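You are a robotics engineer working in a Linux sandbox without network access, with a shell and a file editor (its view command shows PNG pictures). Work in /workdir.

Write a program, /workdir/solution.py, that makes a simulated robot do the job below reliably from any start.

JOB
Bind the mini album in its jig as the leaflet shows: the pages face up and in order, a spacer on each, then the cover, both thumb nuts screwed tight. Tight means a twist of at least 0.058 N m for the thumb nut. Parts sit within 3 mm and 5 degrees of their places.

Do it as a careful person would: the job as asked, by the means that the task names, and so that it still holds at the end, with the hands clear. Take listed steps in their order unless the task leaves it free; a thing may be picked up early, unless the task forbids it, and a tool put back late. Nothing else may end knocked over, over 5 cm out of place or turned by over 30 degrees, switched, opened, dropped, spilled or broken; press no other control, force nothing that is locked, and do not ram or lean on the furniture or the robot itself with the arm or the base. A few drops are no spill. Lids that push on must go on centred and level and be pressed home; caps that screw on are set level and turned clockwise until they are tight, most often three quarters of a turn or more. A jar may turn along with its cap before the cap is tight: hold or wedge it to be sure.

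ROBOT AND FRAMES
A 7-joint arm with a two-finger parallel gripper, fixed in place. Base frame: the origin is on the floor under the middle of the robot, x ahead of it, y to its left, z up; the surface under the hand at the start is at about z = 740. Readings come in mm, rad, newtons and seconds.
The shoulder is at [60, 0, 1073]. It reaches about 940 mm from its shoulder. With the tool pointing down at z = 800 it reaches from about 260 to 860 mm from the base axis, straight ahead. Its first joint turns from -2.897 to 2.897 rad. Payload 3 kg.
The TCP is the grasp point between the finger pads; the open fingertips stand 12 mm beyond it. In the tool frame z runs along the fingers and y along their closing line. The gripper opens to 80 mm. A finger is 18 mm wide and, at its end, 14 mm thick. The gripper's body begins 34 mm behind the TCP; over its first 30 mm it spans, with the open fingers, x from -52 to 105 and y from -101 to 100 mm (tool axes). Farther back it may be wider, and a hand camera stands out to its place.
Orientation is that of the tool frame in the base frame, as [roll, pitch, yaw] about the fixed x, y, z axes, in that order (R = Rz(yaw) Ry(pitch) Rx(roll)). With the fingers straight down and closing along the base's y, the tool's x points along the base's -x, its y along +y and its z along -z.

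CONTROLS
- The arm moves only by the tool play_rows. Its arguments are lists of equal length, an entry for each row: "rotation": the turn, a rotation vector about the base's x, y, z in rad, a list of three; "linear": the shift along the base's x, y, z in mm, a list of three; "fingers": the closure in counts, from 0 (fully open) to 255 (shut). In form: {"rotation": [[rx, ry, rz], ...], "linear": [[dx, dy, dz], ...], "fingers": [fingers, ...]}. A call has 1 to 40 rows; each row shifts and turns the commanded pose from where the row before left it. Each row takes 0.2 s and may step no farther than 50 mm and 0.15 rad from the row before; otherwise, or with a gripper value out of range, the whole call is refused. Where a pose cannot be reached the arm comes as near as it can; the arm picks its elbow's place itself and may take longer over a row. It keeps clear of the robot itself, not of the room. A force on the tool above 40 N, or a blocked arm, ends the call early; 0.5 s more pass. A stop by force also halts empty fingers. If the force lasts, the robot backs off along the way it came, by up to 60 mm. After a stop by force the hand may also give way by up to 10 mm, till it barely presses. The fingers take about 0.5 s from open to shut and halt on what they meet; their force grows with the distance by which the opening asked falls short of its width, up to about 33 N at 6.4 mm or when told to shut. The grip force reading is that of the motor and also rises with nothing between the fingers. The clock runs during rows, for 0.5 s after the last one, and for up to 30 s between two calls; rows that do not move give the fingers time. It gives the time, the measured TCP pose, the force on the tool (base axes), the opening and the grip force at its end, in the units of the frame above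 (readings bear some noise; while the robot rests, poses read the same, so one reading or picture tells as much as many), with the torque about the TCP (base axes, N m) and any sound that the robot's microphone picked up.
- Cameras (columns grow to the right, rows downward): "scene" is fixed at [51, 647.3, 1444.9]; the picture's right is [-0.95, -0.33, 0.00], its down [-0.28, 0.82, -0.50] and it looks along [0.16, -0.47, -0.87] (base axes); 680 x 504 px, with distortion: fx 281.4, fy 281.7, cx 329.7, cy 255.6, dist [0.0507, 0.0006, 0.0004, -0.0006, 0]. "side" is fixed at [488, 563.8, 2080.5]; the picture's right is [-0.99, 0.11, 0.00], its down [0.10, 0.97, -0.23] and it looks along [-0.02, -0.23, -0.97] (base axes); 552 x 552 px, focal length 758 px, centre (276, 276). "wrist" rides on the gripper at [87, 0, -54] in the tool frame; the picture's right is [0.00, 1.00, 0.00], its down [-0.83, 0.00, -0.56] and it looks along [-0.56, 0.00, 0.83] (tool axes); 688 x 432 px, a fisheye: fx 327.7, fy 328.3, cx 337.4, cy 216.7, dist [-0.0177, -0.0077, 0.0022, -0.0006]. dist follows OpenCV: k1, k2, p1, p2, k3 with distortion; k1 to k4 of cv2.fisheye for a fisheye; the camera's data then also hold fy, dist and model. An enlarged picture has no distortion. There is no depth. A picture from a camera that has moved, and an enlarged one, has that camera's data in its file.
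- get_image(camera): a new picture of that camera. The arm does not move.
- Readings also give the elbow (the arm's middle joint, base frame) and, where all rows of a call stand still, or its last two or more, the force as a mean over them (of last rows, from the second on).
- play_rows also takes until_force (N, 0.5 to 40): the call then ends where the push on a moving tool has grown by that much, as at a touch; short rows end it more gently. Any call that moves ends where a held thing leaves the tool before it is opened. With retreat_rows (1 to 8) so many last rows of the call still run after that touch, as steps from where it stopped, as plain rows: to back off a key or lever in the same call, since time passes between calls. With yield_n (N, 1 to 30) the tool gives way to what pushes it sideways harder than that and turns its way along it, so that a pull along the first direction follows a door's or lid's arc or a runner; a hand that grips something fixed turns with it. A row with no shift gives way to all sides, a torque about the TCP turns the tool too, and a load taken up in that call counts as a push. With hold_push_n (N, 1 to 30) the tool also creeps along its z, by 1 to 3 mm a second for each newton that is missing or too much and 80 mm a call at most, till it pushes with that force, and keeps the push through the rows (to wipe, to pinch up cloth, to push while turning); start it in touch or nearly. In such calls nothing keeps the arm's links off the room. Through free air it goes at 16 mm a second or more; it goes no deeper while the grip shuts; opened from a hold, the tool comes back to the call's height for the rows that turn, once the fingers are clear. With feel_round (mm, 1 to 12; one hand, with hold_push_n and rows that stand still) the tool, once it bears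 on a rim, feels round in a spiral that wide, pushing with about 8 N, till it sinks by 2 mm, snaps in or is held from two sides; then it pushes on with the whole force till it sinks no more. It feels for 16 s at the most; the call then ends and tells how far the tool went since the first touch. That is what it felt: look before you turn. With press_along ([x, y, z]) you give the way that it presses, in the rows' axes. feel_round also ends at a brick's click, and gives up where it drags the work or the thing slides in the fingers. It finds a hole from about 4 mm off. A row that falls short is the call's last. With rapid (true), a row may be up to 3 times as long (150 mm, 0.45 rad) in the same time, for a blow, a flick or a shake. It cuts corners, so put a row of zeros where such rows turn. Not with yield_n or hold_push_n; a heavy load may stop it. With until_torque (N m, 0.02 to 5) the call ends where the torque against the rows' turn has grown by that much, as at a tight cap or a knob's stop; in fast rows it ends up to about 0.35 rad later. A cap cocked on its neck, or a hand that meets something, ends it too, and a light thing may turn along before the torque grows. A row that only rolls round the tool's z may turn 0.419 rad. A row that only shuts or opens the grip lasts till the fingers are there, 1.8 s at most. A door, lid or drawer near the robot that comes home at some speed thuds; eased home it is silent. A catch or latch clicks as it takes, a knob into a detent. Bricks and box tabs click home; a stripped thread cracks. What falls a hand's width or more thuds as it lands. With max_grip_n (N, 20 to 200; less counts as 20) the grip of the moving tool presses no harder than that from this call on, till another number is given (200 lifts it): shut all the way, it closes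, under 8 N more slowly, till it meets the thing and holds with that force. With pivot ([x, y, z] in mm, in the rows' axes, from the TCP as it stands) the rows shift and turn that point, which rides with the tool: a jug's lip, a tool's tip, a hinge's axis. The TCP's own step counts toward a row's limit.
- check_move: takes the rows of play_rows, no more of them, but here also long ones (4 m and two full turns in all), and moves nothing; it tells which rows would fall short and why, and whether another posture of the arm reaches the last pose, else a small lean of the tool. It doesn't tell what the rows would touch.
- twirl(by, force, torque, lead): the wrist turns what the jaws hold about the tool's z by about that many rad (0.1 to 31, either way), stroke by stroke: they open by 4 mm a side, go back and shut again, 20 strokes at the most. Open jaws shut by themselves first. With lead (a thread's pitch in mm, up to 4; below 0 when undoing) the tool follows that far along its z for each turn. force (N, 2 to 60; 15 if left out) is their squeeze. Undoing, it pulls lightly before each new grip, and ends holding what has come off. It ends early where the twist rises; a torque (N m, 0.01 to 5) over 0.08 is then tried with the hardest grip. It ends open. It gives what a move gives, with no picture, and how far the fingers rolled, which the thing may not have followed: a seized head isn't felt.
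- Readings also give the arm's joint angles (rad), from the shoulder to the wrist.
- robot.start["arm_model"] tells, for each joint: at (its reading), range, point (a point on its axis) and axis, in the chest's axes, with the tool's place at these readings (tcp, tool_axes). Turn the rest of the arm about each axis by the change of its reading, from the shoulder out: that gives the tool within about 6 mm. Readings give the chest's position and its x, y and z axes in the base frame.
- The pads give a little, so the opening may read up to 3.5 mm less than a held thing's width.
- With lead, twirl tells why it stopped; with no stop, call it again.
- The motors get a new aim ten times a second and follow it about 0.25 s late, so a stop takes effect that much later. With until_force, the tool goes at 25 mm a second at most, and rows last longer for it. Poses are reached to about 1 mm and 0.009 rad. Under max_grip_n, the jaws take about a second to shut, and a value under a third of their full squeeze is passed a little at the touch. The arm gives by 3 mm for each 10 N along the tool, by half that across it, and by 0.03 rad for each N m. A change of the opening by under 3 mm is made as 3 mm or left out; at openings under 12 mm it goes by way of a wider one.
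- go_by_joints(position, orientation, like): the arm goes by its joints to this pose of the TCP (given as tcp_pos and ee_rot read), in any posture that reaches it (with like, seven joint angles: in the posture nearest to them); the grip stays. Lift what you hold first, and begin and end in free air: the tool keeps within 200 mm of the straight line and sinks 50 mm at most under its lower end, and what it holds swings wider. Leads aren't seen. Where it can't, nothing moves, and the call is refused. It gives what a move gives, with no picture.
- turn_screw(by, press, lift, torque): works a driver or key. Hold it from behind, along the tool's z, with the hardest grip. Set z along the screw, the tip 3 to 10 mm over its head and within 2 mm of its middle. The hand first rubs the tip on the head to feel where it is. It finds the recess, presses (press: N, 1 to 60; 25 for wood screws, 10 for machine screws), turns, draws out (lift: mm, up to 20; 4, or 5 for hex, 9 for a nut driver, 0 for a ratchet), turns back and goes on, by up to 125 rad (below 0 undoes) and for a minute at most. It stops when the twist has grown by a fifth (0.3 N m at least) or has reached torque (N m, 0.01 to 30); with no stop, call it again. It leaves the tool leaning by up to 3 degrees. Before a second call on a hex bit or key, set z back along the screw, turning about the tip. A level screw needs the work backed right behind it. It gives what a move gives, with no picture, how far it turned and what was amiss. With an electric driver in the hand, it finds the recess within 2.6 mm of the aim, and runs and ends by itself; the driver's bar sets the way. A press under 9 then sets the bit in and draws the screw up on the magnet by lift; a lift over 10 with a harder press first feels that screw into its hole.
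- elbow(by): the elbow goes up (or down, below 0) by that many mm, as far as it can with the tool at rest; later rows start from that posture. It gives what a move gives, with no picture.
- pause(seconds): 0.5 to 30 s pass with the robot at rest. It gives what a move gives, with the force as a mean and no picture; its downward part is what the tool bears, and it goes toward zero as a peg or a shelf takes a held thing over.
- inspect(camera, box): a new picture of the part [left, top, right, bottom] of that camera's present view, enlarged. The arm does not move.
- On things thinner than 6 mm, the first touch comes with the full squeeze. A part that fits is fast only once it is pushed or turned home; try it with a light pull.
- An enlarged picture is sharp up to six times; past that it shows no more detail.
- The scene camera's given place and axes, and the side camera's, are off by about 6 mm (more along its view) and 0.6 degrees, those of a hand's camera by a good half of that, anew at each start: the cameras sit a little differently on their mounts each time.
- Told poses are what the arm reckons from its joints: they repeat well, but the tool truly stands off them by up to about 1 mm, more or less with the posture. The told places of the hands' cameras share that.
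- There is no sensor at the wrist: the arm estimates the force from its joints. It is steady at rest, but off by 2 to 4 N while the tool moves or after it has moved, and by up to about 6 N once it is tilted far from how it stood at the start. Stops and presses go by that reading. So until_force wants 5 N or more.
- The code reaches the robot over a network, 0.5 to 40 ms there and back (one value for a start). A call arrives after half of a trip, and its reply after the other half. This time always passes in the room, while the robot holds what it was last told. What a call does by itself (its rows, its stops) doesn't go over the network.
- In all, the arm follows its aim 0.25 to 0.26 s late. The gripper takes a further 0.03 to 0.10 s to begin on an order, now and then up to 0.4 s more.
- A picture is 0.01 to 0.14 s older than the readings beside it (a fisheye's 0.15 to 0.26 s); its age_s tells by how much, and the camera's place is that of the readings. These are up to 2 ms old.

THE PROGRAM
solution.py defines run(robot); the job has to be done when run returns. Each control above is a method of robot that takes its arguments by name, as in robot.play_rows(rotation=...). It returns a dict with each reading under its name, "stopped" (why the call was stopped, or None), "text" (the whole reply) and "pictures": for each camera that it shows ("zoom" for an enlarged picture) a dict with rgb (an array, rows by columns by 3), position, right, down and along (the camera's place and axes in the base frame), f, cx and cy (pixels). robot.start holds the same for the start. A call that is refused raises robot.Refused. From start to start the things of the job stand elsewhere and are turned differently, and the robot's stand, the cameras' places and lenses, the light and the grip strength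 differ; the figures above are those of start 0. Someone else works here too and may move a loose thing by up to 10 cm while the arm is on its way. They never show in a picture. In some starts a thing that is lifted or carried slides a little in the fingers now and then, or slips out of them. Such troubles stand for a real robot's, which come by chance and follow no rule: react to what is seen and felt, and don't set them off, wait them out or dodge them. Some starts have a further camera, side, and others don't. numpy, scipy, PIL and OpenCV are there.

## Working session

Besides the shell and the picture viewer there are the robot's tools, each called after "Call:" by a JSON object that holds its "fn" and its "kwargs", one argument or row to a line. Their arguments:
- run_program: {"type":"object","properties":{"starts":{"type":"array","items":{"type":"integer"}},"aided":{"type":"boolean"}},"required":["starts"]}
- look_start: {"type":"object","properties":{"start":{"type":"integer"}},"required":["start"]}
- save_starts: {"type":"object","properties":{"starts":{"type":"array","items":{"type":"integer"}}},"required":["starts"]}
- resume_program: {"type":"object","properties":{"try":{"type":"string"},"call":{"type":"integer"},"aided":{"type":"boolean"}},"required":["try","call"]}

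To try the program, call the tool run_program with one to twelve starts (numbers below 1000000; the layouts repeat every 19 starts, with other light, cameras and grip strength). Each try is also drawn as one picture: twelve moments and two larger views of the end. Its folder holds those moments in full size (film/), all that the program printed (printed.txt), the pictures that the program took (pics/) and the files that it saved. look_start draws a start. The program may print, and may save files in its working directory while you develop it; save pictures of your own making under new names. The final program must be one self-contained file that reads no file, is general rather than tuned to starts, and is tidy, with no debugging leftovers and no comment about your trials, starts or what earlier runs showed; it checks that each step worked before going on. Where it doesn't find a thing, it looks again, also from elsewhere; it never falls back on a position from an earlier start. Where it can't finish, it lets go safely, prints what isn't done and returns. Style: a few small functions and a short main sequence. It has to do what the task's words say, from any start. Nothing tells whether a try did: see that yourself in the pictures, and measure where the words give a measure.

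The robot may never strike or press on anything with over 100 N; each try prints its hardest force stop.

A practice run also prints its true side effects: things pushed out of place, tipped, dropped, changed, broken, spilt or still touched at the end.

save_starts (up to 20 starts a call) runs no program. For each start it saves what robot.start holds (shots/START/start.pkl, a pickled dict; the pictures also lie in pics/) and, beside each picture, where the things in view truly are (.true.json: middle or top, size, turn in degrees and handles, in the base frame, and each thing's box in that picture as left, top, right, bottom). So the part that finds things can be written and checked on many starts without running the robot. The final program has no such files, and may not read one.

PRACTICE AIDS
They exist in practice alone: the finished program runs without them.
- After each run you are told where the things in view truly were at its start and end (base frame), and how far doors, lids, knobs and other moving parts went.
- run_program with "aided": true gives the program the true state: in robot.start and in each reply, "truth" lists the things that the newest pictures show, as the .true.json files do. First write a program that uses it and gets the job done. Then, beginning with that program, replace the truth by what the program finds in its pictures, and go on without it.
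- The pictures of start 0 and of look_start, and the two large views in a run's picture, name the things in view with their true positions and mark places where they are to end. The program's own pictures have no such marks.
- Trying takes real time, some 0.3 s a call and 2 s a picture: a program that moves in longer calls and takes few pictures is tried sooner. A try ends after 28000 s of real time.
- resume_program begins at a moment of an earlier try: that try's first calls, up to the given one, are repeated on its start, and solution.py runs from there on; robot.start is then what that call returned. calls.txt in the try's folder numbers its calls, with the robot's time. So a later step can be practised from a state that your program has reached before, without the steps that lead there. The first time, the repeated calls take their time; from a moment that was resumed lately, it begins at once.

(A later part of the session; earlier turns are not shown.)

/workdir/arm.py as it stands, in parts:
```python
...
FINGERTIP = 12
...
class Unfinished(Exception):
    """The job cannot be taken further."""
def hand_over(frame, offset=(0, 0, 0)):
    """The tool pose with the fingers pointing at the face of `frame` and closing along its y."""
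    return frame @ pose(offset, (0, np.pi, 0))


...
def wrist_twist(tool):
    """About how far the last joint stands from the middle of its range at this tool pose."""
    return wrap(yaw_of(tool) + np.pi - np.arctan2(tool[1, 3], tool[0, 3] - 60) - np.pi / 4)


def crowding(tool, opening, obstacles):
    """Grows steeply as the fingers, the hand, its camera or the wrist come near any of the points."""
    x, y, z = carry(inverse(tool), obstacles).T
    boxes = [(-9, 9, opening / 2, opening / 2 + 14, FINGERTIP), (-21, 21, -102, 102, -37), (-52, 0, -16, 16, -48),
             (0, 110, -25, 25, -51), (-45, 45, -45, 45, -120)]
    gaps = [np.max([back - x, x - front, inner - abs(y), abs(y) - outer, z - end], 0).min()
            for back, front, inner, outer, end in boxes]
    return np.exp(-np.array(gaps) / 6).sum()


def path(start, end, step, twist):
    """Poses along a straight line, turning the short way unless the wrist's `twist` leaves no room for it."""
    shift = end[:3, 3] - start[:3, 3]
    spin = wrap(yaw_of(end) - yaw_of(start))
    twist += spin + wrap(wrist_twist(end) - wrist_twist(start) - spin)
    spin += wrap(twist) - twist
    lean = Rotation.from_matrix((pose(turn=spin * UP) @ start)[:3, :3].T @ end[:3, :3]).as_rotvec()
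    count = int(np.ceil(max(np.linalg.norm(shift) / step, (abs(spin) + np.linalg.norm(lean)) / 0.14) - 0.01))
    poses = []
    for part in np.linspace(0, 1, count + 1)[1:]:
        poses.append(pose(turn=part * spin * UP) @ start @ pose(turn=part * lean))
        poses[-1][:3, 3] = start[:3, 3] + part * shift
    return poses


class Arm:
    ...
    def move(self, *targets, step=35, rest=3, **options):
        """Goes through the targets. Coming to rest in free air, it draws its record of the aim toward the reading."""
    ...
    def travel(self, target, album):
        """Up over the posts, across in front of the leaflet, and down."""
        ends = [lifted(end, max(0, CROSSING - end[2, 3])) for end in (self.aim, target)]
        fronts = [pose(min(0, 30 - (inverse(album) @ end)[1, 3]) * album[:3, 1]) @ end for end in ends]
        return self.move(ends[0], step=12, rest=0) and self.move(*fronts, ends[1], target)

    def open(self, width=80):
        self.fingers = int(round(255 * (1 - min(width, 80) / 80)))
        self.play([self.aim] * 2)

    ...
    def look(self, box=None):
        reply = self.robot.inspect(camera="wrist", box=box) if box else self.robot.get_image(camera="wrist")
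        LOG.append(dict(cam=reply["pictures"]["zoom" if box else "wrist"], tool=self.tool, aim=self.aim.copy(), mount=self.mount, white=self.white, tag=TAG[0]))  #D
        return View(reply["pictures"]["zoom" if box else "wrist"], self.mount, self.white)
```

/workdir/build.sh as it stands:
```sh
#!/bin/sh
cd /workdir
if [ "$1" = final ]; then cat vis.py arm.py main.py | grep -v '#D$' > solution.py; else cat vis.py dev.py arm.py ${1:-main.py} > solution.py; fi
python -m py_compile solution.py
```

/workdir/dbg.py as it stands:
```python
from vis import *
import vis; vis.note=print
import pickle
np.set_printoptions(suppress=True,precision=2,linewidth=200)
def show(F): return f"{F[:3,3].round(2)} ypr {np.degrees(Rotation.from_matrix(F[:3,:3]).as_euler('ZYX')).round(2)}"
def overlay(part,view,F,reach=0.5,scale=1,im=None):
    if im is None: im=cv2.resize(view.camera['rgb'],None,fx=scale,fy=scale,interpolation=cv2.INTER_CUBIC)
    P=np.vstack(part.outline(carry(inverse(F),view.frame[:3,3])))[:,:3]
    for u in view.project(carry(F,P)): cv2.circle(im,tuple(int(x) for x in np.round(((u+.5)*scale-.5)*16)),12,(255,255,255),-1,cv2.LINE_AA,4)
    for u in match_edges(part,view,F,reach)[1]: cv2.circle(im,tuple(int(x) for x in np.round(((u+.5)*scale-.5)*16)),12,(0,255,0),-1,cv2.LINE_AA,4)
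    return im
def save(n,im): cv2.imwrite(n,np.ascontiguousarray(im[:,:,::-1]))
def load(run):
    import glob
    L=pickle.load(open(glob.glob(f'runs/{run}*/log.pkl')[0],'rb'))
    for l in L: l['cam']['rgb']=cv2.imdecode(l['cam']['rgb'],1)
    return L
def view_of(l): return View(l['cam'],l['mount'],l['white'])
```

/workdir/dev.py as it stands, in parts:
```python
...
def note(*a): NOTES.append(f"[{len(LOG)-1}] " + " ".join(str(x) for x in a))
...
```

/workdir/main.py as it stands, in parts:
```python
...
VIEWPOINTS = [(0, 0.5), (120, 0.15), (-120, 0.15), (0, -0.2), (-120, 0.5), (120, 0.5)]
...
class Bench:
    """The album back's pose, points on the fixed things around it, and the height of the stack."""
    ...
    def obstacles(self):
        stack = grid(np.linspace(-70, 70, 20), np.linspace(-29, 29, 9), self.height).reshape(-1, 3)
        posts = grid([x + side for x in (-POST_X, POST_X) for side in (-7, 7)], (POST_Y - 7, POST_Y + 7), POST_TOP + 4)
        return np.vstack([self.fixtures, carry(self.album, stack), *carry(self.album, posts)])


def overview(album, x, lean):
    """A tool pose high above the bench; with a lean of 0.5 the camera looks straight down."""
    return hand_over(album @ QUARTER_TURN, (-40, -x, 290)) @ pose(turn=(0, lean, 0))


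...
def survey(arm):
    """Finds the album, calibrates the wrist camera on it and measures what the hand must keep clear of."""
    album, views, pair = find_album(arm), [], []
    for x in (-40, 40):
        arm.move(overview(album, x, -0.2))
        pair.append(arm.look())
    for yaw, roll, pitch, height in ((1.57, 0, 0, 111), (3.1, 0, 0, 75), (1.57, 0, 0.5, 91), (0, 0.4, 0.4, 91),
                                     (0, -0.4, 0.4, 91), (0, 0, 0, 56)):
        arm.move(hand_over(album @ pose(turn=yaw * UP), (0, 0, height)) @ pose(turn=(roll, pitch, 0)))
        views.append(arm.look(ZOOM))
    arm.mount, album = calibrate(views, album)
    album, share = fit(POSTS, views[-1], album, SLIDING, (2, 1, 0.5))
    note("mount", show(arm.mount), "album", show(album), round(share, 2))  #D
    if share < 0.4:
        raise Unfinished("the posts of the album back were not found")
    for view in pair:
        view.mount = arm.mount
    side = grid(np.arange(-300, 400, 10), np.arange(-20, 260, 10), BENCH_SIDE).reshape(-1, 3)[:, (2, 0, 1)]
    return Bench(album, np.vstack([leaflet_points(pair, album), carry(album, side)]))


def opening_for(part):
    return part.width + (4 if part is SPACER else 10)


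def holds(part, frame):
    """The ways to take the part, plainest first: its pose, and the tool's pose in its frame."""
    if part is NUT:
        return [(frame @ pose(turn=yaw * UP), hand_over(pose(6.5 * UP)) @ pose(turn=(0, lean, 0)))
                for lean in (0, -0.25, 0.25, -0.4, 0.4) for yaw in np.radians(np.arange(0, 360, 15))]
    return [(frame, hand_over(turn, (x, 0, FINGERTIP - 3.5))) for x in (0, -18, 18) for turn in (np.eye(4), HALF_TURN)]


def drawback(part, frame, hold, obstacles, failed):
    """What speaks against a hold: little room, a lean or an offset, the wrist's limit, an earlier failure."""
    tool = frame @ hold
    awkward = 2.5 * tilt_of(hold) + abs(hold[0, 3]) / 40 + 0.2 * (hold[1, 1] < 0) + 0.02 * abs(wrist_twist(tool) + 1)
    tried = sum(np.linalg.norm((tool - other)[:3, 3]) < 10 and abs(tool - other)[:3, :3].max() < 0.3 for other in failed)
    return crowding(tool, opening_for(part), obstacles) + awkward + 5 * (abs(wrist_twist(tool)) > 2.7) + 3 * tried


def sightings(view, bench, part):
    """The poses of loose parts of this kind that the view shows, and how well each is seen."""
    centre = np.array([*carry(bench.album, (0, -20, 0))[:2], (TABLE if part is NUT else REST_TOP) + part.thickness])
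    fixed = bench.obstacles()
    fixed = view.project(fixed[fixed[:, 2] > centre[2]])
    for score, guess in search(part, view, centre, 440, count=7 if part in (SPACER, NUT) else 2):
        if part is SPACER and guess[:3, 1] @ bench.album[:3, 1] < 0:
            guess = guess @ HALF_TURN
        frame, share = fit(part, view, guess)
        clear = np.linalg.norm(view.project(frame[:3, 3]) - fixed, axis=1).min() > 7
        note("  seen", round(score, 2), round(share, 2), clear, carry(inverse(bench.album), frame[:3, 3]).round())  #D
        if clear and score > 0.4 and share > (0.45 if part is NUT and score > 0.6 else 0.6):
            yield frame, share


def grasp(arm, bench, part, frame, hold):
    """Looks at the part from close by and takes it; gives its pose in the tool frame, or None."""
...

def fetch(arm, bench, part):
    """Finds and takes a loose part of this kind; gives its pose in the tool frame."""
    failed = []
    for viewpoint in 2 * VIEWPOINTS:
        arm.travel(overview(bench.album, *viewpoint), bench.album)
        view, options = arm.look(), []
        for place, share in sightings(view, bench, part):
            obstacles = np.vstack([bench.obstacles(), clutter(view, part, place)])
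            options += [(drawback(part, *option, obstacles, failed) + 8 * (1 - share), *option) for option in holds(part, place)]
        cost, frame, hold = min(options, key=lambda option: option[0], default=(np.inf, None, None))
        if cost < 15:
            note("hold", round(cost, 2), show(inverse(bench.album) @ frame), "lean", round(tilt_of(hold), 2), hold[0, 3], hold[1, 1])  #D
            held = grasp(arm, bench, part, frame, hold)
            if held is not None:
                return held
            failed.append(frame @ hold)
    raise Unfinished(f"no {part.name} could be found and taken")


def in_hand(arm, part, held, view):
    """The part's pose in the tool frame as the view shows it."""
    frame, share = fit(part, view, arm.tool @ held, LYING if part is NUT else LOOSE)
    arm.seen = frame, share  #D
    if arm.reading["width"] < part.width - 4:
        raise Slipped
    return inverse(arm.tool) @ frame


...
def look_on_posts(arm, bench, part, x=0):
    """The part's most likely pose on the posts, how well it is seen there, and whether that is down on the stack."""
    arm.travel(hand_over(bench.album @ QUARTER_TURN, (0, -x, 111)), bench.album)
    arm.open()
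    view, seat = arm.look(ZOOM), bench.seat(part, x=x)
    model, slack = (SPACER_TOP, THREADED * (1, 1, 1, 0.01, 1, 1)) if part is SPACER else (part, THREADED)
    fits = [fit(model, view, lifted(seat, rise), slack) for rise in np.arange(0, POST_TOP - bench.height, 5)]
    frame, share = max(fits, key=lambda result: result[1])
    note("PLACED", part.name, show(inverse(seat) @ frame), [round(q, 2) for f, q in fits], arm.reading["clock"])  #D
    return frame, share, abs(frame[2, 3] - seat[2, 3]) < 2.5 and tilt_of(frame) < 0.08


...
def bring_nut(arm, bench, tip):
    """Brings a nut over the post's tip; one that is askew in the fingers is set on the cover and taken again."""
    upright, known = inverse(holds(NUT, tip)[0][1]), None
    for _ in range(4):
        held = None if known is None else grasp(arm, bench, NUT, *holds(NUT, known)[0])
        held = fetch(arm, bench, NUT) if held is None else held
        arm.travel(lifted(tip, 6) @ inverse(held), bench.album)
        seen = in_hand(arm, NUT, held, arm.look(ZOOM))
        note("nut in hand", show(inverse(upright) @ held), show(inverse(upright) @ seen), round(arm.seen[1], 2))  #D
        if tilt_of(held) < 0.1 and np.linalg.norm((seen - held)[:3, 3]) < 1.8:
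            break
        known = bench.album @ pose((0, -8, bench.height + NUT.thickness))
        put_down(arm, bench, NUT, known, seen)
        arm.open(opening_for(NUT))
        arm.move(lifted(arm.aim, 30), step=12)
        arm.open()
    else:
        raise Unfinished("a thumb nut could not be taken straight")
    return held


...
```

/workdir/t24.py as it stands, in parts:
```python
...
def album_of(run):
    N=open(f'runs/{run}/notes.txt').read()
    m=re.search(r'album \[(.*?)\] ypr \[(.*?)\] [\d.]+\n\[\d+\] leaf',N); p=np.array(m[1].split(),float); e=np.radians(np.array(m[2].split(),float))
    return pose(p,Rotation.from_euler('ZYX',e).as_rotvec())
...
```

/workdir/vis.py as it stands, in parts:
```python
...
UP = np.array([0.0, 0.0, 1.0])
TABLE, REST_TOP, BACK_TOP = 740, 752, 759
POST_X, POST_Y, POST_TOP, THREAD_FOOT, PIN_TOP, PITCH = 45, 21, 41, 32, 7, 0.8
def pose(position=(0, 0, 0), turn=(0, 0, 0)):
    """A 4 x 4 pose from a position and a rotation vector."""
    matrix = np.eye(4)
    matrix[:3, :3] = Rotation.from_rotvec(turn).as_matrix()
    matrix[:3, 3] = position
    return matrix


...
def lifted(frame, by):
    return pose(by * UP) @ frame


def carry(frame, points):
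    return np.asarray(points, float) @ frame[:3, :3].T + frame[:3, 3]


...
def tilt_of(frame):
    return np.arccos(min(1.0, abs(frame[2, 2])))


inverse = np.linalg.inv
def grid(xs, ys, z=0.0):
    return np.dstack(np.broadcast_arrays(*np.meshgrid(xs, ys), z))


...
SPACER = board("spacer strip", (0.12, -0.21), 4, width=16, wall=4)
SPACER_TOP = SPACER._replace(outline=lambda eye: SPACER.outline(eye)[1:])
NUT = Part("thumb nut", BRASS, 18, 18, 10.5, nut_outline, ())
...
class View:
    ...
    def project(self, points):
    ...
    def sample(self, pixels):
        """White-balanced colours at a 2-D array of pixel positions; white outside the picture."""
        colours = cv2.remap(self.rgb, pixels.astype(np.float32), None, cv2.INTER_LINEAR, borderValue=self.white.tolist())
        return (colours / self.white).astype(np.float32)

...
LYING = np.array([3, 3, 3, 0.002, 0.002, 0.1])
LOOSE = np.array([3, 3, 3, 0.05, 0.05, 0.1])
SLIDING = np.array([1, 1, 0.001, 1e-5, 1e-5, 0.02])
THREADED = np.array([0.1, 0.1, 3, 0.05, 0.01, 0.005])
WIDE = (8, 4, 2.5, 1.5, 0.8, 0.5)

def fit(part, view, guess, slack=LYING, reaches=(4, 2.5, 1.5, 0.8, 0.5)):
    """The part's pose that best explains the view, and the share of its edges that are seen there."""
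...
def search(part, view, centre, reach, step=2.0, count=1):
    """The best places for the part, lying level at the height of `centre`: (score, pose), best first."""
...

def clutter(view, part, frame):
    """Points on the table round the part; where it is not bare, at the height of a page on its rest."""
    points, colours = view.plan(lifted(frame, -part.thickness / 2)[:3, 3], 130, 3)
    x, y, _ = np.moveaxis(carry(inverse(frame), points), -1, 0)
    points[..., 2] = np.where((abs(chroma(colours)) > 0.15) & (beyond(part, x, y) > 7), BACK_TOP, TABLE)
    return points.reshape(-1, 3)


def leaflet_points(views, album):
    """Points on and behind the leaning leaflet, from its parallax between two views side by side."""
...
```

View /workdir/v/a.png

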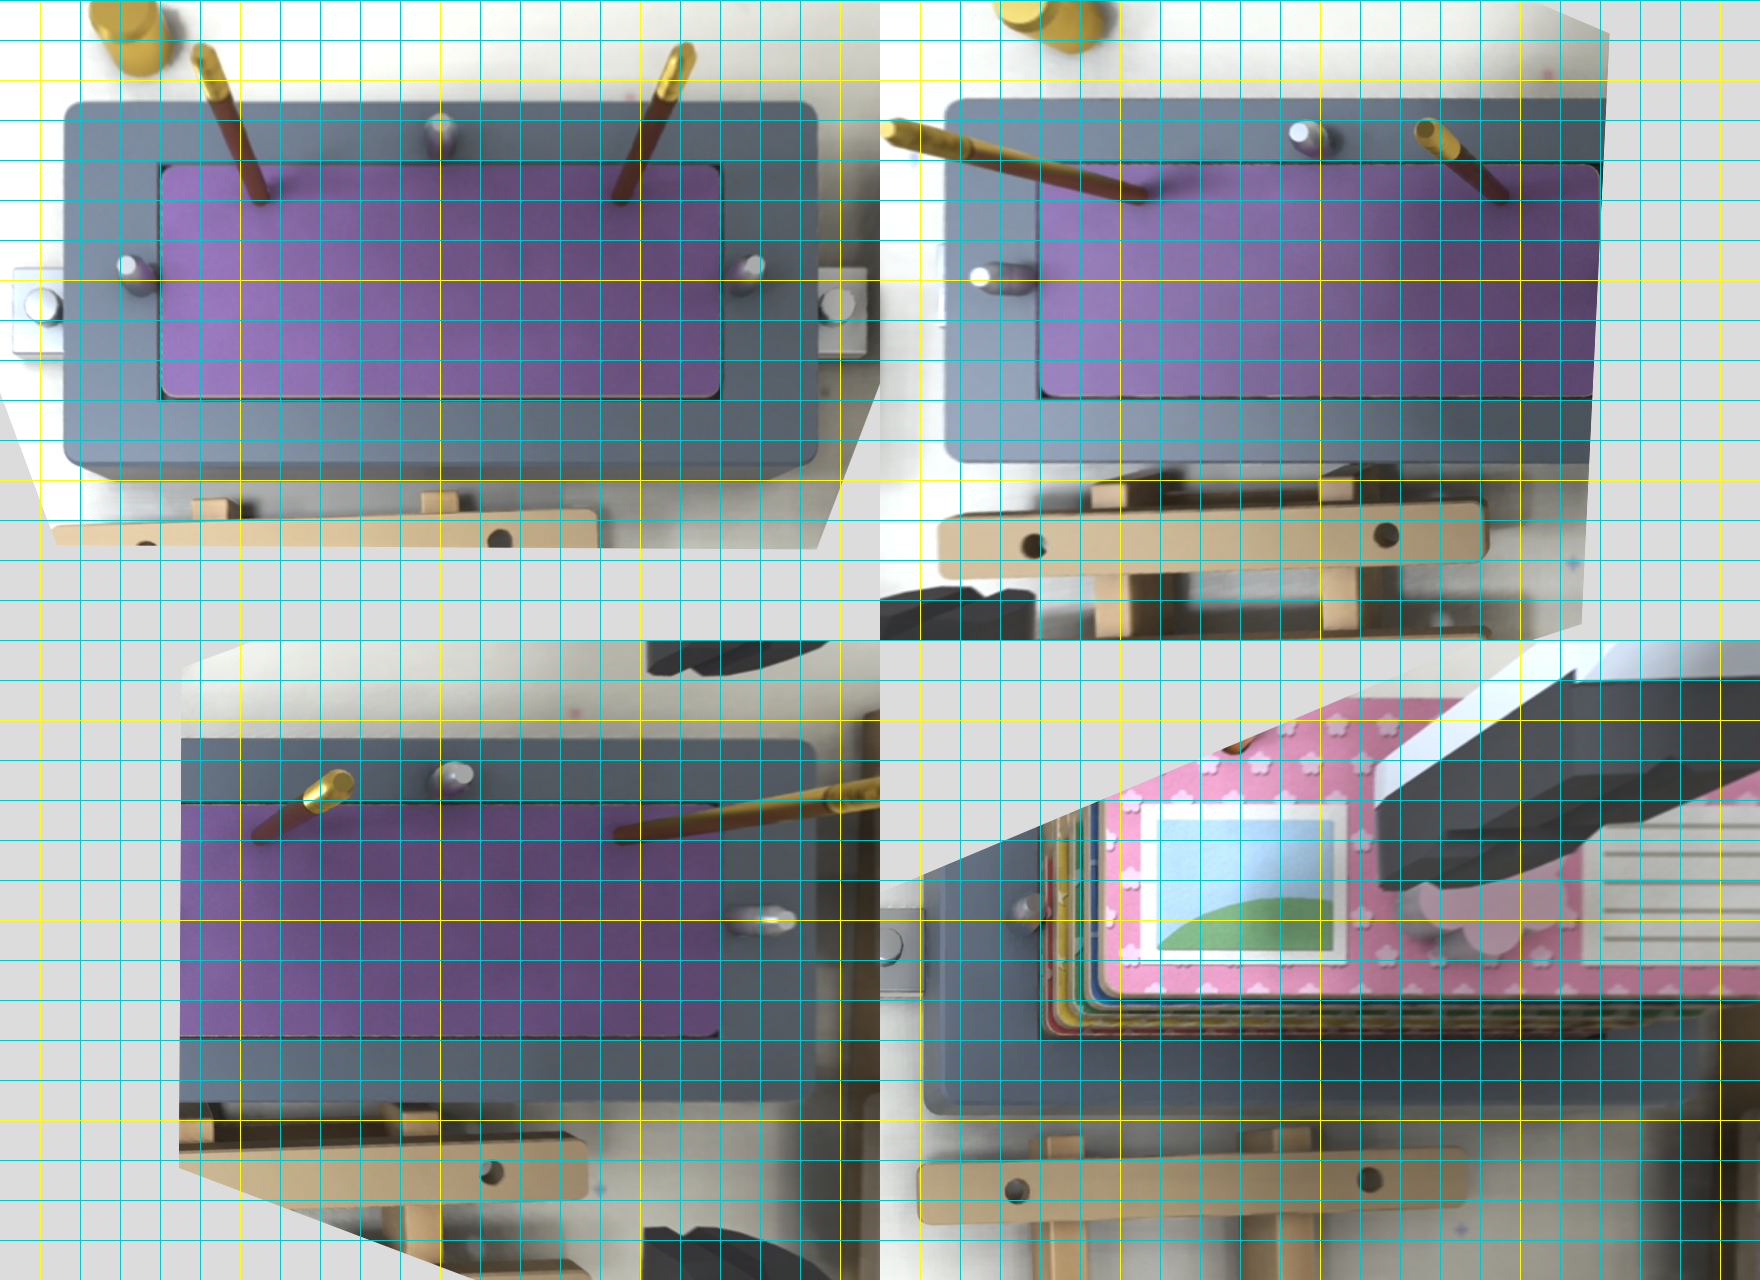

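```bash
cd /workdir && grep -E "^\[(9[89]|10[0-7]|11[0-9]|12[0-7]|2[89]|3[0-9]|4[01])\]" runs/017_start19/notes.txt | grep -v seen | cut -c1-230; cat > t25.py <<'E'
from dbg import *
from t24 import album_of
run='017_start19'; L=load(run); A=album_of(run)
ims=[]
for k in (105,107):
    l=L[k]; v=view_of(l); seat=A@pose((0,21,30))
    f,q=fit(SPACER_TOP,v,seat,THREADED*(1,1,1,.01,1,1)); print(show(inverse(seat)@f),q)
    ims.append(overlay(SPACER_TOP,v,f,scale=1.5)[250:650])
v=view_of(L[132]); held=inverse(pose(6.5*UP,(0,np.pi,0)))
f,q=fit(NUT,v,L[132]['tool']@held); print(show(inverse(held)@inverse(L[132]['tool'])@f),q)
a=overlay(NUT,v,f,scale=3)[1000:1800,516:1548]; b=overlay(NUT,v,L[132]['tool']@held,scale=3)[1000:1800,516:1548]
save('v/a.png',np.hstack([np.vstack(ims),a]))
E
python t25.py
```

```text
[28]   level 44 err [[0.38, 0.56, 1.02], [0.38, 0.43, 0.3]] q 0.86 posts [0.06 0.97] 0.14 off [[0.33, -0.74], [0.33, -0.22]] F 0.2 held [-0.1  0.2  8.5]
[29]   level 37.5 err [[0.09, 0.04, -0.33], [0.09, -0.05, -0.22]] q 0.76 posts [0.25 0.11] 0.19 off [[-0.16, 0.04], [-0.16, -0.26]] F 0.7 held [-0.4  0.3  8.7]
[30]   level 34 err [[-0.31, 0.1, -0.09], [-0.31, -0.01, 0.03]] q 0.76 posts [-0.01  0.07] 0.08 off [[-0.11, -0.02], [-0.11, -0.03]] F -0.1 held [-0.4  0.4  8.8]
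[31]   level 28.5 err [[-0.08, 0.55, 2.88], [-0.08, 0.58, 2.98]] q 0.79 posts [ 1.1  -0.06] 0.09 off [[-0.99, -0.12], [-1.0, 1.34]] F 4.7 held [-0.1  0.1  8.7]
[32]   level 37.5 err [[0.65, -0.23, -0.18], [0.65, -0.34, -0.05]] q 0.77 posts [ 0.43 -0.55] 0.2 off [[-0.07, 0.19], [-0.08, 0.88]] F -1.2 held [-0.5 -0.1  8.6]
[33]   level 34 err [[-0.12, 0.32, -0.03], [-0.12, 0.24, 0.11]] q 0.76 posts [ 0.47 -0.65] 0.11 off [[-0.4, -0.07], [-0.42, 1.91]] F 0.7 held [-0.2  0.3  8.4]
[34]   level 28.5 err [[-0.08, 0.79, 2.86], [-0.08, 0.73, 2.97]] q 0.79 posts [ 1.09 -0.2 ] 0.12 off [[-0.98, -0.07], [-1.0, 1.94]] F 5.5 held [-0.3  0.3  8.3]
[35]   level 37.5 err [[-0.18, 0.03, -0.58], [-0.18, -0.11, -0.55]] q 0.76 posts [ 0.38 -0.75] 0.19 off [[-0.53, -0.25], [-0.54, 0.85]] F -0.5 held [-0.1  0.2  8.3]
[36]   level 34 err [[-0.36, -0.5, 0.33], [-0.36, -0.62, 0.34]] q 0.76 posts [ 0.02 -0.29] 0.13 off [[-0.19, -0.01], [-0.19, -0.52]] F 0.6 held [-0.3 -0.1  8.6]
[37]   level 28.5 err [[-0.43, 0.86, 2.92], [-0.43, 0.76, 3.01]] q 0.78 posts [ 0.8  -0.07] 0.09 off [[-1.03, -0.1], [-1.05, 1.8]] F 6.8 held [-0.2 -0.1  8.3]
[38]   level 37.5 err [[-0.5, 0.38, -0.65], [-0.5, 0.3, -0.47]] q 0.75 posts [0.05 0.06] 0.17 off [[-0.31, 0.3], [-0.31, 0.89]] F 1.0 held [-0.2  0.3  8.7]
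[39]   level 34 err [[-0.02, 0.4, 0.67], [-0.02, 0.28, 0.84]] q 0.76 posts [ 0.21 -0.2 ] 0.13 off [[-0.03, 0.07], [-0.04, 1.01]] F 0.9 held [-0.   0.   8.3]
[40]   level 28.5 err [[-0.0, 0.33, -0.12], [-0.0, 0.24, -0.01]] q 0.81 posts [ 0.54 -0.93] 0.2 off [[-0.3, 2.46], [-0.33, -0.01]] F 0.6 held [-0.2  0.2  8.2]
[41] PLACED star page [ 0.04 -0.53  0.22] ypr [0.3  0.02 0.26] [0.9, 0.9, 0.89, 0.82, 0.9, 0.01, 0.02] 160.3
[98]   level 44 err [[0.63, -0.12, -1.35], [0.62, 0.07, -0.7]] q 0.87 posts [0.21 0.25] 0.07 off [[0.42, -0.6], [0.42, 0.06]] F 0.7 held [-1.   0.1  9.3]
[99]   level 44 err [[-0.4, -0.15, -0.42], [-0.41, 0.08, 0.05]] q 0.84 posts [-0.19  0.4 ] 0.08 off [[-0.51, -0.51], [-0.51, 0.16]] F -0.9 held [-0.5 -0.   9.7]
[100]   level 37.5 err [[0.51, 0.56, 0.42], [0.48, 0.31, 2.84]] q 0.87 posts [0.47 0.17] 0.26 off [[-0.25, 0.39], [-0.29, 0.68]] F 3.3 held [-0.5  0.2  9.3]
[101]   level 44 err [[0.48, -0.01, -0.2], [0.48, -0.14, 0.04]] q 0.85 posts [0.05 0.27] 0.05 off [[0.47, -0.87], [0.47, -0.61]] F -0.7 held [-0.5  0.2  9.5]
[102]   level 37.5 err [[0.23, -0.13, -0.09], [0.23, -0.21, 0.2]] q 0.84 posts [ 0.35 -0.14] 0.3 off [[-0.08, -0.38], [-0.08, -0.48]] F -0.2 held [-0.5 -0.1  9.4]
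[103]   level 34 err [[0.13, -0.19, 0.12], [0.13, -0.28, 0.4]] q 0.88 posts [ 0.34 -0.16] 0.44 off [[-0.01, -0.33], [-0.01, 0.17]] F 0.1 held [-0.5  0.2  9.3]
[104]   level 28.5 err [[-1.44, -0.13, 0.71], [-1.45, -0.12, 0.01]] q 0.69 posts [ 0.27 -0.2 ] 0.76 off [[-1.51, -0.29], [-1.51, 0.43]] F 0.7 held [0.8 0.1 9.3]
[105] PLACED spacer strip [-0.01 -0.    2.71] ypr [-0.02  0.26 -0.  ] [0.3, 0.36, 0.0] 471.8
[106] close spacer strip 0.98 [573.04 345.05 789.38] ypr [-45.17  -1.44   1.29] twist -2.16 1.606
[106] at grip [0.1 0.5 2.1] [-1.5, -1.7, 4.8]
[106] GRASP FAILED 0.6
[107] PLACED spacer strip [ 0.04  0.02 -2.31] ypr [-0.14 -0.39  0.  ] [0.63, 0.36, 0.0] 497.6
[110]   level 44 err [[-0.3, 0.34, 0.53], [-0.3, 0.67, 0.46]] q 0.82 posts [0. 0.] 0.0 off [[-0.3, 0.34], [-0.3, 0.67]] F 1.5 held [0.2 0.1 7.3]
[111]   level 37.5 err [[0.54, 0.33, 2.11], [0.53, 0.82, 2.79]] q 0.8 posts [ 0.71 -0.53] 0.15 off [[-0.17, 0.99], [-0.18, 1.21]] F 4.6 held [-0.   0.   6.9]
[112]   level 44 err [[-0.06, -0.12, -0.63], [-0.06, 0.32, -0.11]] q 0.81 posts [ 0.83 -0.54] 0.08 off [[-1.18, 0.8], [-1.18, 1.02]] F -2.7 held [0.1 0.2 6.9]
[113]   level 37.5 err [[0.05, 0.05, 2.22], [0.04, 0.54, 2.78]] q 0.81 posts [ 0.38 -0.52] 0.14 off [[-0.62, 1.08], [-0.62, 1.1]] F 4.8 held [ 0.2 -0.1  6.7]
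[114]   level 44 err [[0.01, 0.02, -1.02], [0.01, -0.27, -0.67]] q 0.8 posts [ 0.97 -0.63] 0.09 off [[-0.92, 0.37], [-0.93, -0.16]] F -1.0 held [-0.1  0.2  6.9]
[115]   level 37.5 err [[0.13, 0.61, 2.14], [0.12, 0.31, 2.36]] q 0.8 posts [ 0.56 -0.53] 0.17 off [[-0.39, 0.93], [-0.39, 0.25]] F 3.0 held [0.1 0.  7.1]
[116]   level 44 err [[0.27, 0.82, 0.1], [0.27, 0.53, 0.06]] q 0.82 posts [0. 0.] 0.0 off [[0.51, 1.14], [0.51, 0.84]] F -1.5 held [-0.2 -0.1  7. ]
[117]   level 37.5 err [[0.24, 0.55, 2.32], [0.24, 0.28, 2.5]] q 0.81 posts [ 0.8  -0.25] 0.15 off [[-0.32, 1.04], [-0.32, 0.93]] F 2.5 held [ 0.1 -0.1  6.7]
[118]   level 44 err [[0.61, -0.13, 0.13], [0.61, -0.44, 0.28]] q 0.8 posts [ 0.7  -0.58] 0.05 off [[-0.47, 0.56], [-0.48, -0.11]] F -1.7 held [0.  0.1 6.8]
[119]   level 37.5 err [[0.22, 0.81, 2.08], [0.22, 0.55, 2.35]] q 0.81 posts [ 0.65 -0.33] 0.15 off [[-0.83, 1.08], [-0.83, 0.79]] F 4.4 held [-0.1 -0.1  7. ]
[120]   level 44 err [[0.23, 0.83, 0.09], [0.23, 0.56, 0.31]] q 0.82 posts [ 0.78 -0.05] 0.04 off [[-0.22, 0.44], [-0.22, 0.62]] F -2.1 held [-0.   0.3  6.6]
[121]   level 37.5 err [[-0.23, -0.1, -0.12], [-0.23, -0.4, 0.12]] q 0.83 posts [ 0.61 -0.2 ] 0.35 off [[-0.5, 0.05], [-0.51, -0.57]] F -0.9 held [ 0.  -0.3  6.7]
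[122]   level 34 err [[-0.08, -0.45, -0.33], [-0.08, -0.19, -0.6]] q 0.79 posts [ 0.01 -0.3 ] 0.68 off [[0.12, -0.12], [0.12, 0.09]] F -1.4 held [ 0.1 -0.1  6.9]
[123]   level 29 err [[0.16, 0.61, 2.09], [0.16, 0.6, 2.0]] q 0.8 posts [-0.03  0.36] 0.87 off [[0.39, 0.27], [0.39, 0.23]] F 2.6 held [0.1 0.1 7.1]
[124]   level 37.5 err [[0.28, -0.21, 0.4], [0.28, -0.13, 0.11]] q 0.87 posts [-0.06 -0.04] 0.24 off [[0.23, 0.25], [0.23, 0.25]] F -2.2 held [0.  0.1 6.8]
[125]   level 34 err [[0.14, -0.01, -0.0], [0.14, 0.08, -0.23]] q 0.81 posts [ 0.12 -0.09] 0.63 off [[0.22, 0.02], [0.22, 0.24]] F 0.1 held [0.2 0.1 6.6]
[126]   level 29 err [[-0.06, -0.22, -0.42], [-0.06, 0.02, -0.26]] q 0.74 posts [-0.24 -0.29] 0.9 off [[0.37, 0.13], [0.37, 0.25]] F 2.0 held [0.1 0.  7. ]
[127] PLACED album cover [ 0.06  0.15 -0.81] ypr [-0.05 -0.2  -1.09] [0.86, 0.86, 0.86] 556.5
[ 0.13 -0.01 -0.62] ypr [-0.57 -0.7   0.  ] 0.9696969696969693
[-0.05 -0.03 -1.72] ypr [ 0.25  0.02 -0.  ] 0.6262626262626262
[-2.01  0.07  1.7 ] ypr [ 0.14 -0.    0.  ] 0.6875
```

View /workdir/v/a.png

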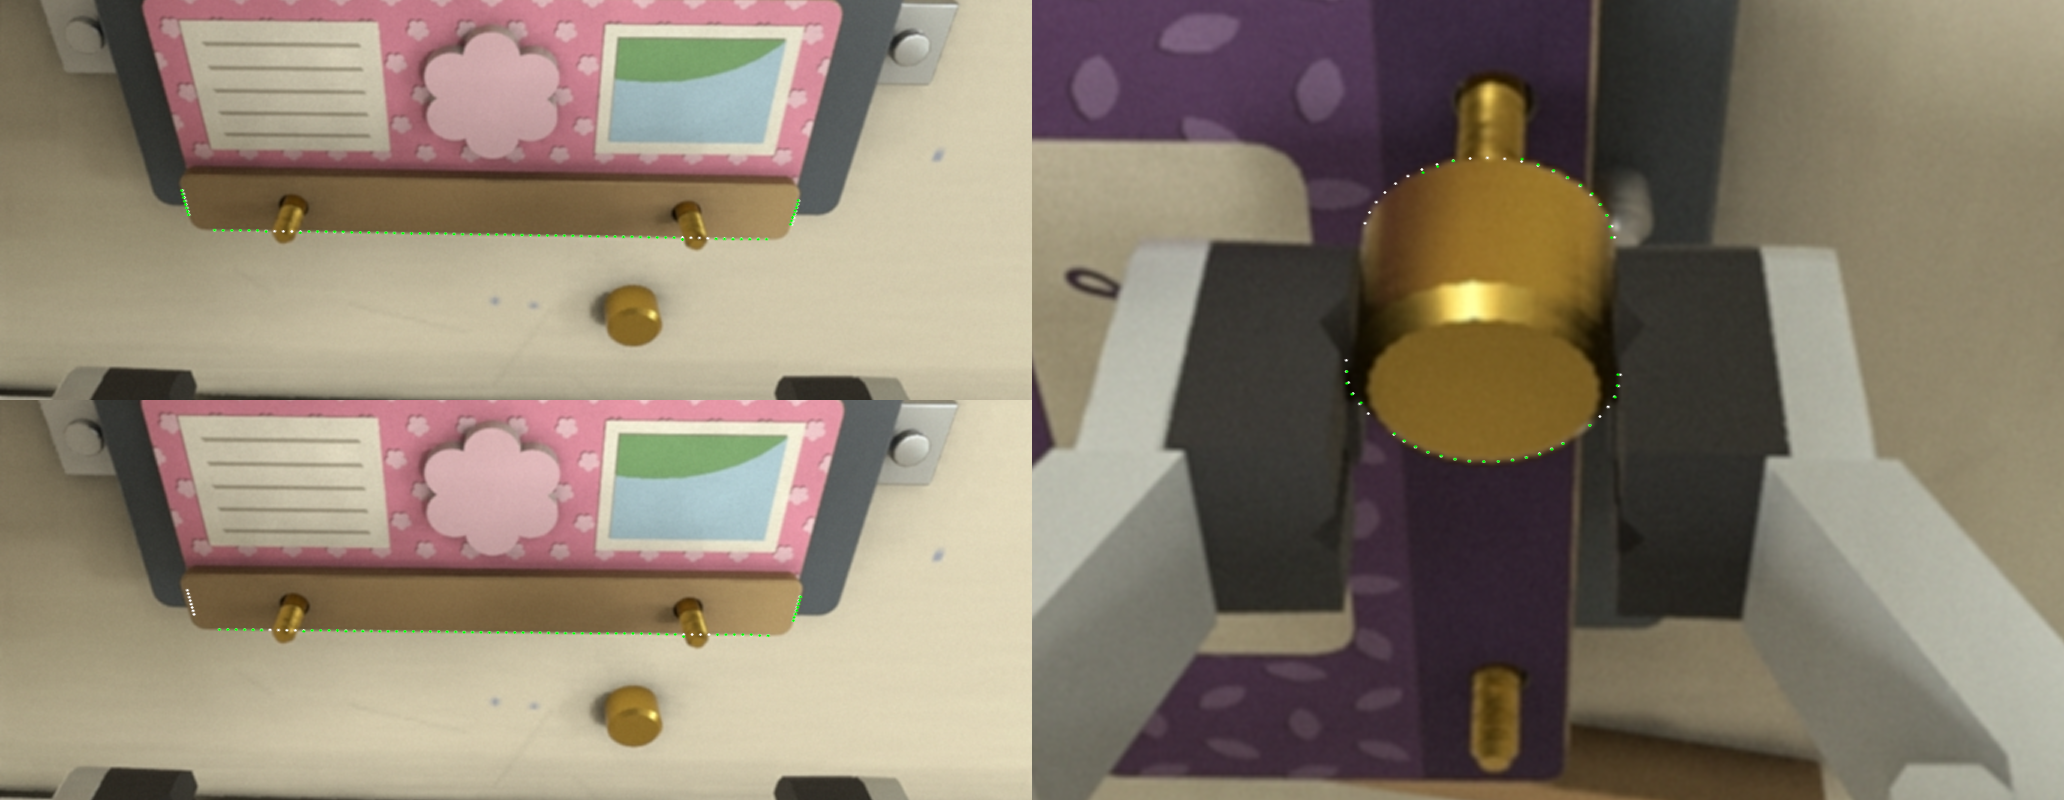

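```bash
cd /workdir && cat > t26.py <<'E'
from dbg import *
from t24 import album_of
import re,sys
def holed(view,frame):
    spots=view.sample(view.project(carry(frame,grid((-9,0,9),(0,),-1)+[[(-POST_X,0,0)],[(POST_X,0,0)]])))
    return np.linalg.norm(np.log(spots[:,::2]/spots[:,1:2]),axis=2).min()
for run in sys.argv[1:]:
    L=load(run); A=album_of(run); N=open(f'runs/{run}/notes.txt').read()
    T=[];F=[]
    for k in sorted({int(k) for k in re.findall(r'\[(\d+)\]   seen',N)}):
        if 'spacer' not in L[k]['tag']: continue
        v=view_of(L[k]); c=np.array([*carry(A,(0,-20,0))[:2],756])
        for s,g in search(SPACER,v,c,440,count=7):
            f,q=fit(SPACER,v,g); r=inverse(A)@f
            true=abs(r[0,0])>0.9 and abs(r[0,3])<80 and -240<r[1,3]<-50 and s>0.7
            (T if true else F).append((round(float(holed(v,f)),2),round(float(q),2),round(float(s),2),k))
    print(run,'true',len(T),sorted(T)[:6],'\n false',len(F),sorted(F)[-6:])
E
python t26.py 016_start19 016_start20 017_start19 017_start20
```

```text
016_start19 true 18 [(0.77, 0.65, 0.79, 25), (0.93, 0.9, 0.81, 65), (1.0, 0.9, 0.81, 85), (1.06, 0.9, 0.81, 39), (1.09, 0.7, 0.82, 39), (1.11, 0.9, 0.79, 25)] 
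 false 24 [(0.04, 0.69, 0.77, 16), (0.12, 0.73, 0.85, 106), (0.14, 0.73, 0.83, 65), (0.14, 0.73, 0.85, 85), (0.15, 0.72, 0.85, 39), (0.62, 0.72, 0.85, 25)]
016_start20 true 18 [(0.98, 0.86, 0.78, 94), (1.3, 0.92, 0.81, 16), (1.37, 0.91, 0.82, 46), (1.38, 0.91, 0.82, 72), (1.38, 0.92, 0.81, 38), (1.45, 0.88, 0.78, 72)] 
 false 24 [(0.03, 0.44, 0.73, 72), (0.18, 0.73, 0.85, 94), (0.2, 0.73, 0.86, 72), (0.2, 0.73, 0.89, 38), (0.24, 0.73, 0.89, 46), (0.72, 0.72, 0.84, 26)]
017_start19 true 20 [(0.75, 0.9, 0.79, 16), (0.76, 0.9, 0.79, 42), (0.97, 0.86, 0.81, 96), (0.99, 0.89, 0.78, 66), (0.99, 0.91, 0.81, 42), (1.05, 0.91, 0.82, 16)] 
 false 36 [(0.03, 0.44, 0.77, 42), (0.04, 0.2, 0.61, 80), (0.05, 0.55, 0.64, 66), (0.06, 0.44, 0.64, 66), (0.06, 0.52, 0.61, 64), (0.23, 0.43, 0.59, 66)]
017_start20 true 26 [(0.82, 0.89, 0.81, 94), (1.04, 0.91, 0.81, 98), (1.18, 0.91, 0.81, 86), (1.19, 0.88, 0.82, 82), (1.3, 0.92, 0.82, 90), (1.58, 0.92, 0.8, 33)] 
 false 86 [(0.07, 0.56, 0.67, 80), (0.08, 0.59, 0.61, 94), (0.08, 0.63, 0.67, 84), (0.08, 0.64, 0.62, 92), (0.11, 0.16, 0.53, 96), (0.37, 0.4, 0.68, 96)]
```

```bash
cd /workdir && python - <<'E'
v=open('vis.py').read()
v=v.replace("THREADED = np.array([0.1, 0.1, 3, 0.05, 0.01, 0.005])\n","")
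v=v.replace('''def clutter(view''','''def has_holes(view, frame):
    """Tells a spacer from a rail of the same wood."""
    spots = view.sample(view.project(carry(frame, grid((-9, 0, 9), [0], -1) + [[(-POST_X, 0, 0)], [(POST_X, 0, 0)]])))
    return np.linalg.norm(np.log(spots[:, ::2] / spots[:, 1:2]), axis=2).min() > 0.3


def clutter(view''')
v=v.replace("WIDE = (8","THREADED = {SPACER: (1, 1, 3, 0.0005, 0.01, 0.005), NUT: (0.1, 0.1, 3, 0.002, 0.002, 0.1)}\nWIDE = (8") if 0 else v
open('vis.py','w').write(v)
a=open('arm.py').read()
old=a[a.index("def crowding"):a.index("def path")]
new='''def gaps(tool, opening, obstacles):
    """How far the fingers, the hand, its bracket, its camera and the wrist each stay from the points."""
    x, y, z = carry(inverse(tool), obstacles).T
    boxes = [(-9, 9, opening / 2, opening / 2 + 14, FINGERTIP), (-21, 21, -102, 102, -37), (-52, 0, -16, 16, -48),
             (0, 110, -25, 25, -51), (-45, 45, -45, 45, -120)]
    return np.array([np.max([back - x, x - front, inner - abs(y), abs(y) - outer, z - end], 0).min()
                     for back, front, inner, outer, end in boxes])


'''
a=a.replace(old,new)
open('arm.py','w').write(a)
m=open('main.py').read()
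m=m.replace('''        return np.vstack([self.fixtures, carry(self.album, stack), *carry(self.album, posts)])
''','''        return np.vstack([self.fixtures, carry(self.album, stack), *carry(self.album, posts)])

    def blocks(self, part, tool):
        return gaps(tool, opening_for(part), self.obstacles()).min() < 3
''')
m=m.replace('''    return Bench(album, np.vstack([leaflet_points(pair, album), carry(album, side)]))''','''    jig = grid(np.linspace(-95, 95, 39), np.linspace(-46, 46, 19)).reshape(-1, 3)
    return Bench(album, np.vstack([leaflet_points(pair, album), carry(album, side), carry(album, jig)]))''')
m=m.replace("for x in (0, -18, 18)","for x in (0, -14, 14)")
old=m[m.index("def drawback"):m.index("def sightings")]
new='''def drawback(bench, part, frame, hold, others, failed):
    """What speaks against a hold: little room, a lean or an offset, the wrist's limit, an earlier failure."""
    tool = frame @ hold
    crowding = np.exp(-gaps(tool, opening_for(part), np.vstack([bench.obstacles(), others])) / 6).sum()
    awkward = 2.5 * tilt_of(hold) + abs(hold[0, 3]) / 30 + 0.2 * (hold[1, 1] < 0) + 0.02 * abs(wrist_twist(tool) + 1)
    tried = sum(np.linalg.norm((tool - other)[:3, 3]) < 10 and abs(tool - other)[:3, :3].max() < 0.3 for other in failed)
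    return crowding + awkward + 3 * (tried + bench.blocks(part, tool)) + 5 * (abs(wrist_twist(tool)) > 2.7)


'''
m=m.replace(old,new)
m=m.replace("""        if clear and score > 0.4 and share > (0.45 if part is NUT and score > 0.6 else 0.6):""","""        if clear and score > 0.4 and share > 0.45 and (part is not SPACER or has_holes(view, frame)):""")
old=m[m.index("def fetch"):m.index("def in_hand")]
new='''def slide_clear(arm, bench, frame):
    """Draws a spacer that leaves no room for a finger away from the jig, with the shut fingertips on its face."""
    away = np.sign(frame[:3, 1] @ (frame - bench.album)[:3, 3])
    first, last = (hand_over(frame, (0, away * y, 0)) for y in (4, 29))
    first[2, 3] = last[2, 3] = REST_TOP + SPACER.thickness + FINGERTIP - 2.5
    arm.travel(lifted(first, 40), bench.album)
    arm.open(0)
    arm.move(lifted(first, 8), first, last, lifted(last, 8), step=3, rest=0)
    note("slid", arm.reading["force"])  #D
    arm.move(lifted(last, 60))
    arm.open()


def fetch(arm, bench, part):
    """Finds and takes a loose part of this kind; gives its pose in the tool frame."""
    failed = []
    for viewpoint in 2 * VIEWPOINTS:
        arm.travel(overview(bench.album, *viewpoint), bench.album)
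        view, options = arm.look(), []
        for place, share in sightings(view, bench, part):
            others = clutter(view, part, place)
            options += [(drawback(bench, part, *option, others, failed) - 4 * share, *option) for option in holds(part, place)]
        cost, frame, hold = min(options, key=lambda option: option[0], default=(np.inf, None, None))
        if cost > 12:
            continue
        note("hold", round(cost, 2), show(inverse(bench.album) @ frame), "lean", round(tilt_of(hold), 2), hold[0, 3], hold[1, 1], gaps(frame @ hold, opening_for(part), bench.obstacles()).round(1))  #D
        if part is SPACER and bench.blocks(part, frame @ hold):
            slide_clear(arm, bench, frame)
        elif (held := grasp(arm, bench, part, frame, hold)) is not None:
            return held
        failed.append(frame @ hold)
    raise Unfinished(f"no {part.name} could be found and taken")


'''
m=m.replace(old,new)
m=m.replace("frame, share = fit(part, view, arm.tool @ held, LYING if part is NUT else LOOSE)","frame, share = fit(part, view, arm.tool @ held, SLIDING if part is NUT else LOOSE)")
m=m.replace("np.linalg.norm((seen - held)[:3, 3]) < 1.8","np.linalg.norm((seen - held)[:3, 3]) < 1.5")
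m=m.replace("""    model, slack = (SPACER_TOP, THREADED * (1, 1, 1, 0.01, 1, 1)) if part is SPACER else (part, THREADED)
""","""    sideways, roll = {NUT.name: (0.1, 0.002), SPACER.name: (1, 0.0005)}.get(part.name, (1, 0.05))
    model, slack = SPACER_TOP if part is SPACER else part, np.array([sideways, sideways, 3, roll, 0.01, 0.005])
""")
open('main.py','w').write(m)
E
./build.sh; cat > t23.py <<'E'
from dbg import *
from t24 import album_of
import re,sys
for run in sys.argv[1:]:
    L=load(run); N=open(f'runs/{run}/notes.txt').read(); album=album_of(run)
    for k in re.findall(r'\[(\d+)\] PLACED spacer',N):
        l=L[int(k)]; h=float(l['tag'].split()[-1]); seat=album@pose((0,21,h+4))
        fits=[fit(SPACER_TOP,view_of(l),lifted(seat,r),np.array([1,1,3,.0005,.01,.005])) for r in np.arange(0,41-h,5)]
        f,q=max(fits,key=lambda r:r[1])
        print(k,show(inverse(seat)@f),[round(float(q),2) for f,q in fits])
E
python t23.py 017_start19 017_start20
```

```text
25 [ 0.26 -0.45  0.23] ypr [ 0.07 -0.22 -0.  ] [0.96, 0.96, 0.01, 0.01, 0.01, 0.03, 0.04, 0.0]
51 [0.46 0.31 0.39] ypr [ 0.05 -0.23 -0.  ] [0.97, 0.97, 0.01, 0.0, 0.03, 0.02, 0.0]
72 [-1.13  0.81 -0.27] ypr [ 0.21 -0.46 -0.  ] [0.95, 0.95, 0.26, 0.03, 0.0, 0.02]
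88 [-0.26 -0.27 -0.37] ypr [ 0.02 -0.02 -0.  ] [0.96, 0.14, 0.02, 0.0, 0.02]
105 [ 0.74 -0.03 -0.59] ypr [-0.05 -0.01 -0.  ] [0.96, 0.67, 0.0]
107 [ 0.29 -1.08 -0.46] ypr [ 0.05 -0.25 -0.  ] [0.96, 0.64, 0.0]
24 [ 0.13 -0.1  -0.13] ypr [ 0.04 -0.13 -0.  ] [0.95, 0.95, 0.01, 0.0, 0.02, 0.02, 0.02, 0.01]
39 [0.49 0.22 0.15] ypr [-0.06  0.07  0.  ] [0.97, 0.97, 0.01, 0.02, 0.02, 0.02, 0.01]
56 [ 0.43  0.35 -0.14] ypr [ 0.05 -0.22 -0.  ] [0.97, 0.97, 0.02, 0.02, 0.02, 0.0]
70 [ 0.46 -0.24 -0.38] ypr [ 0.   -0.09 -0.  ] [0.97, 0.97, 0.03, 0.0, 0.01]
```

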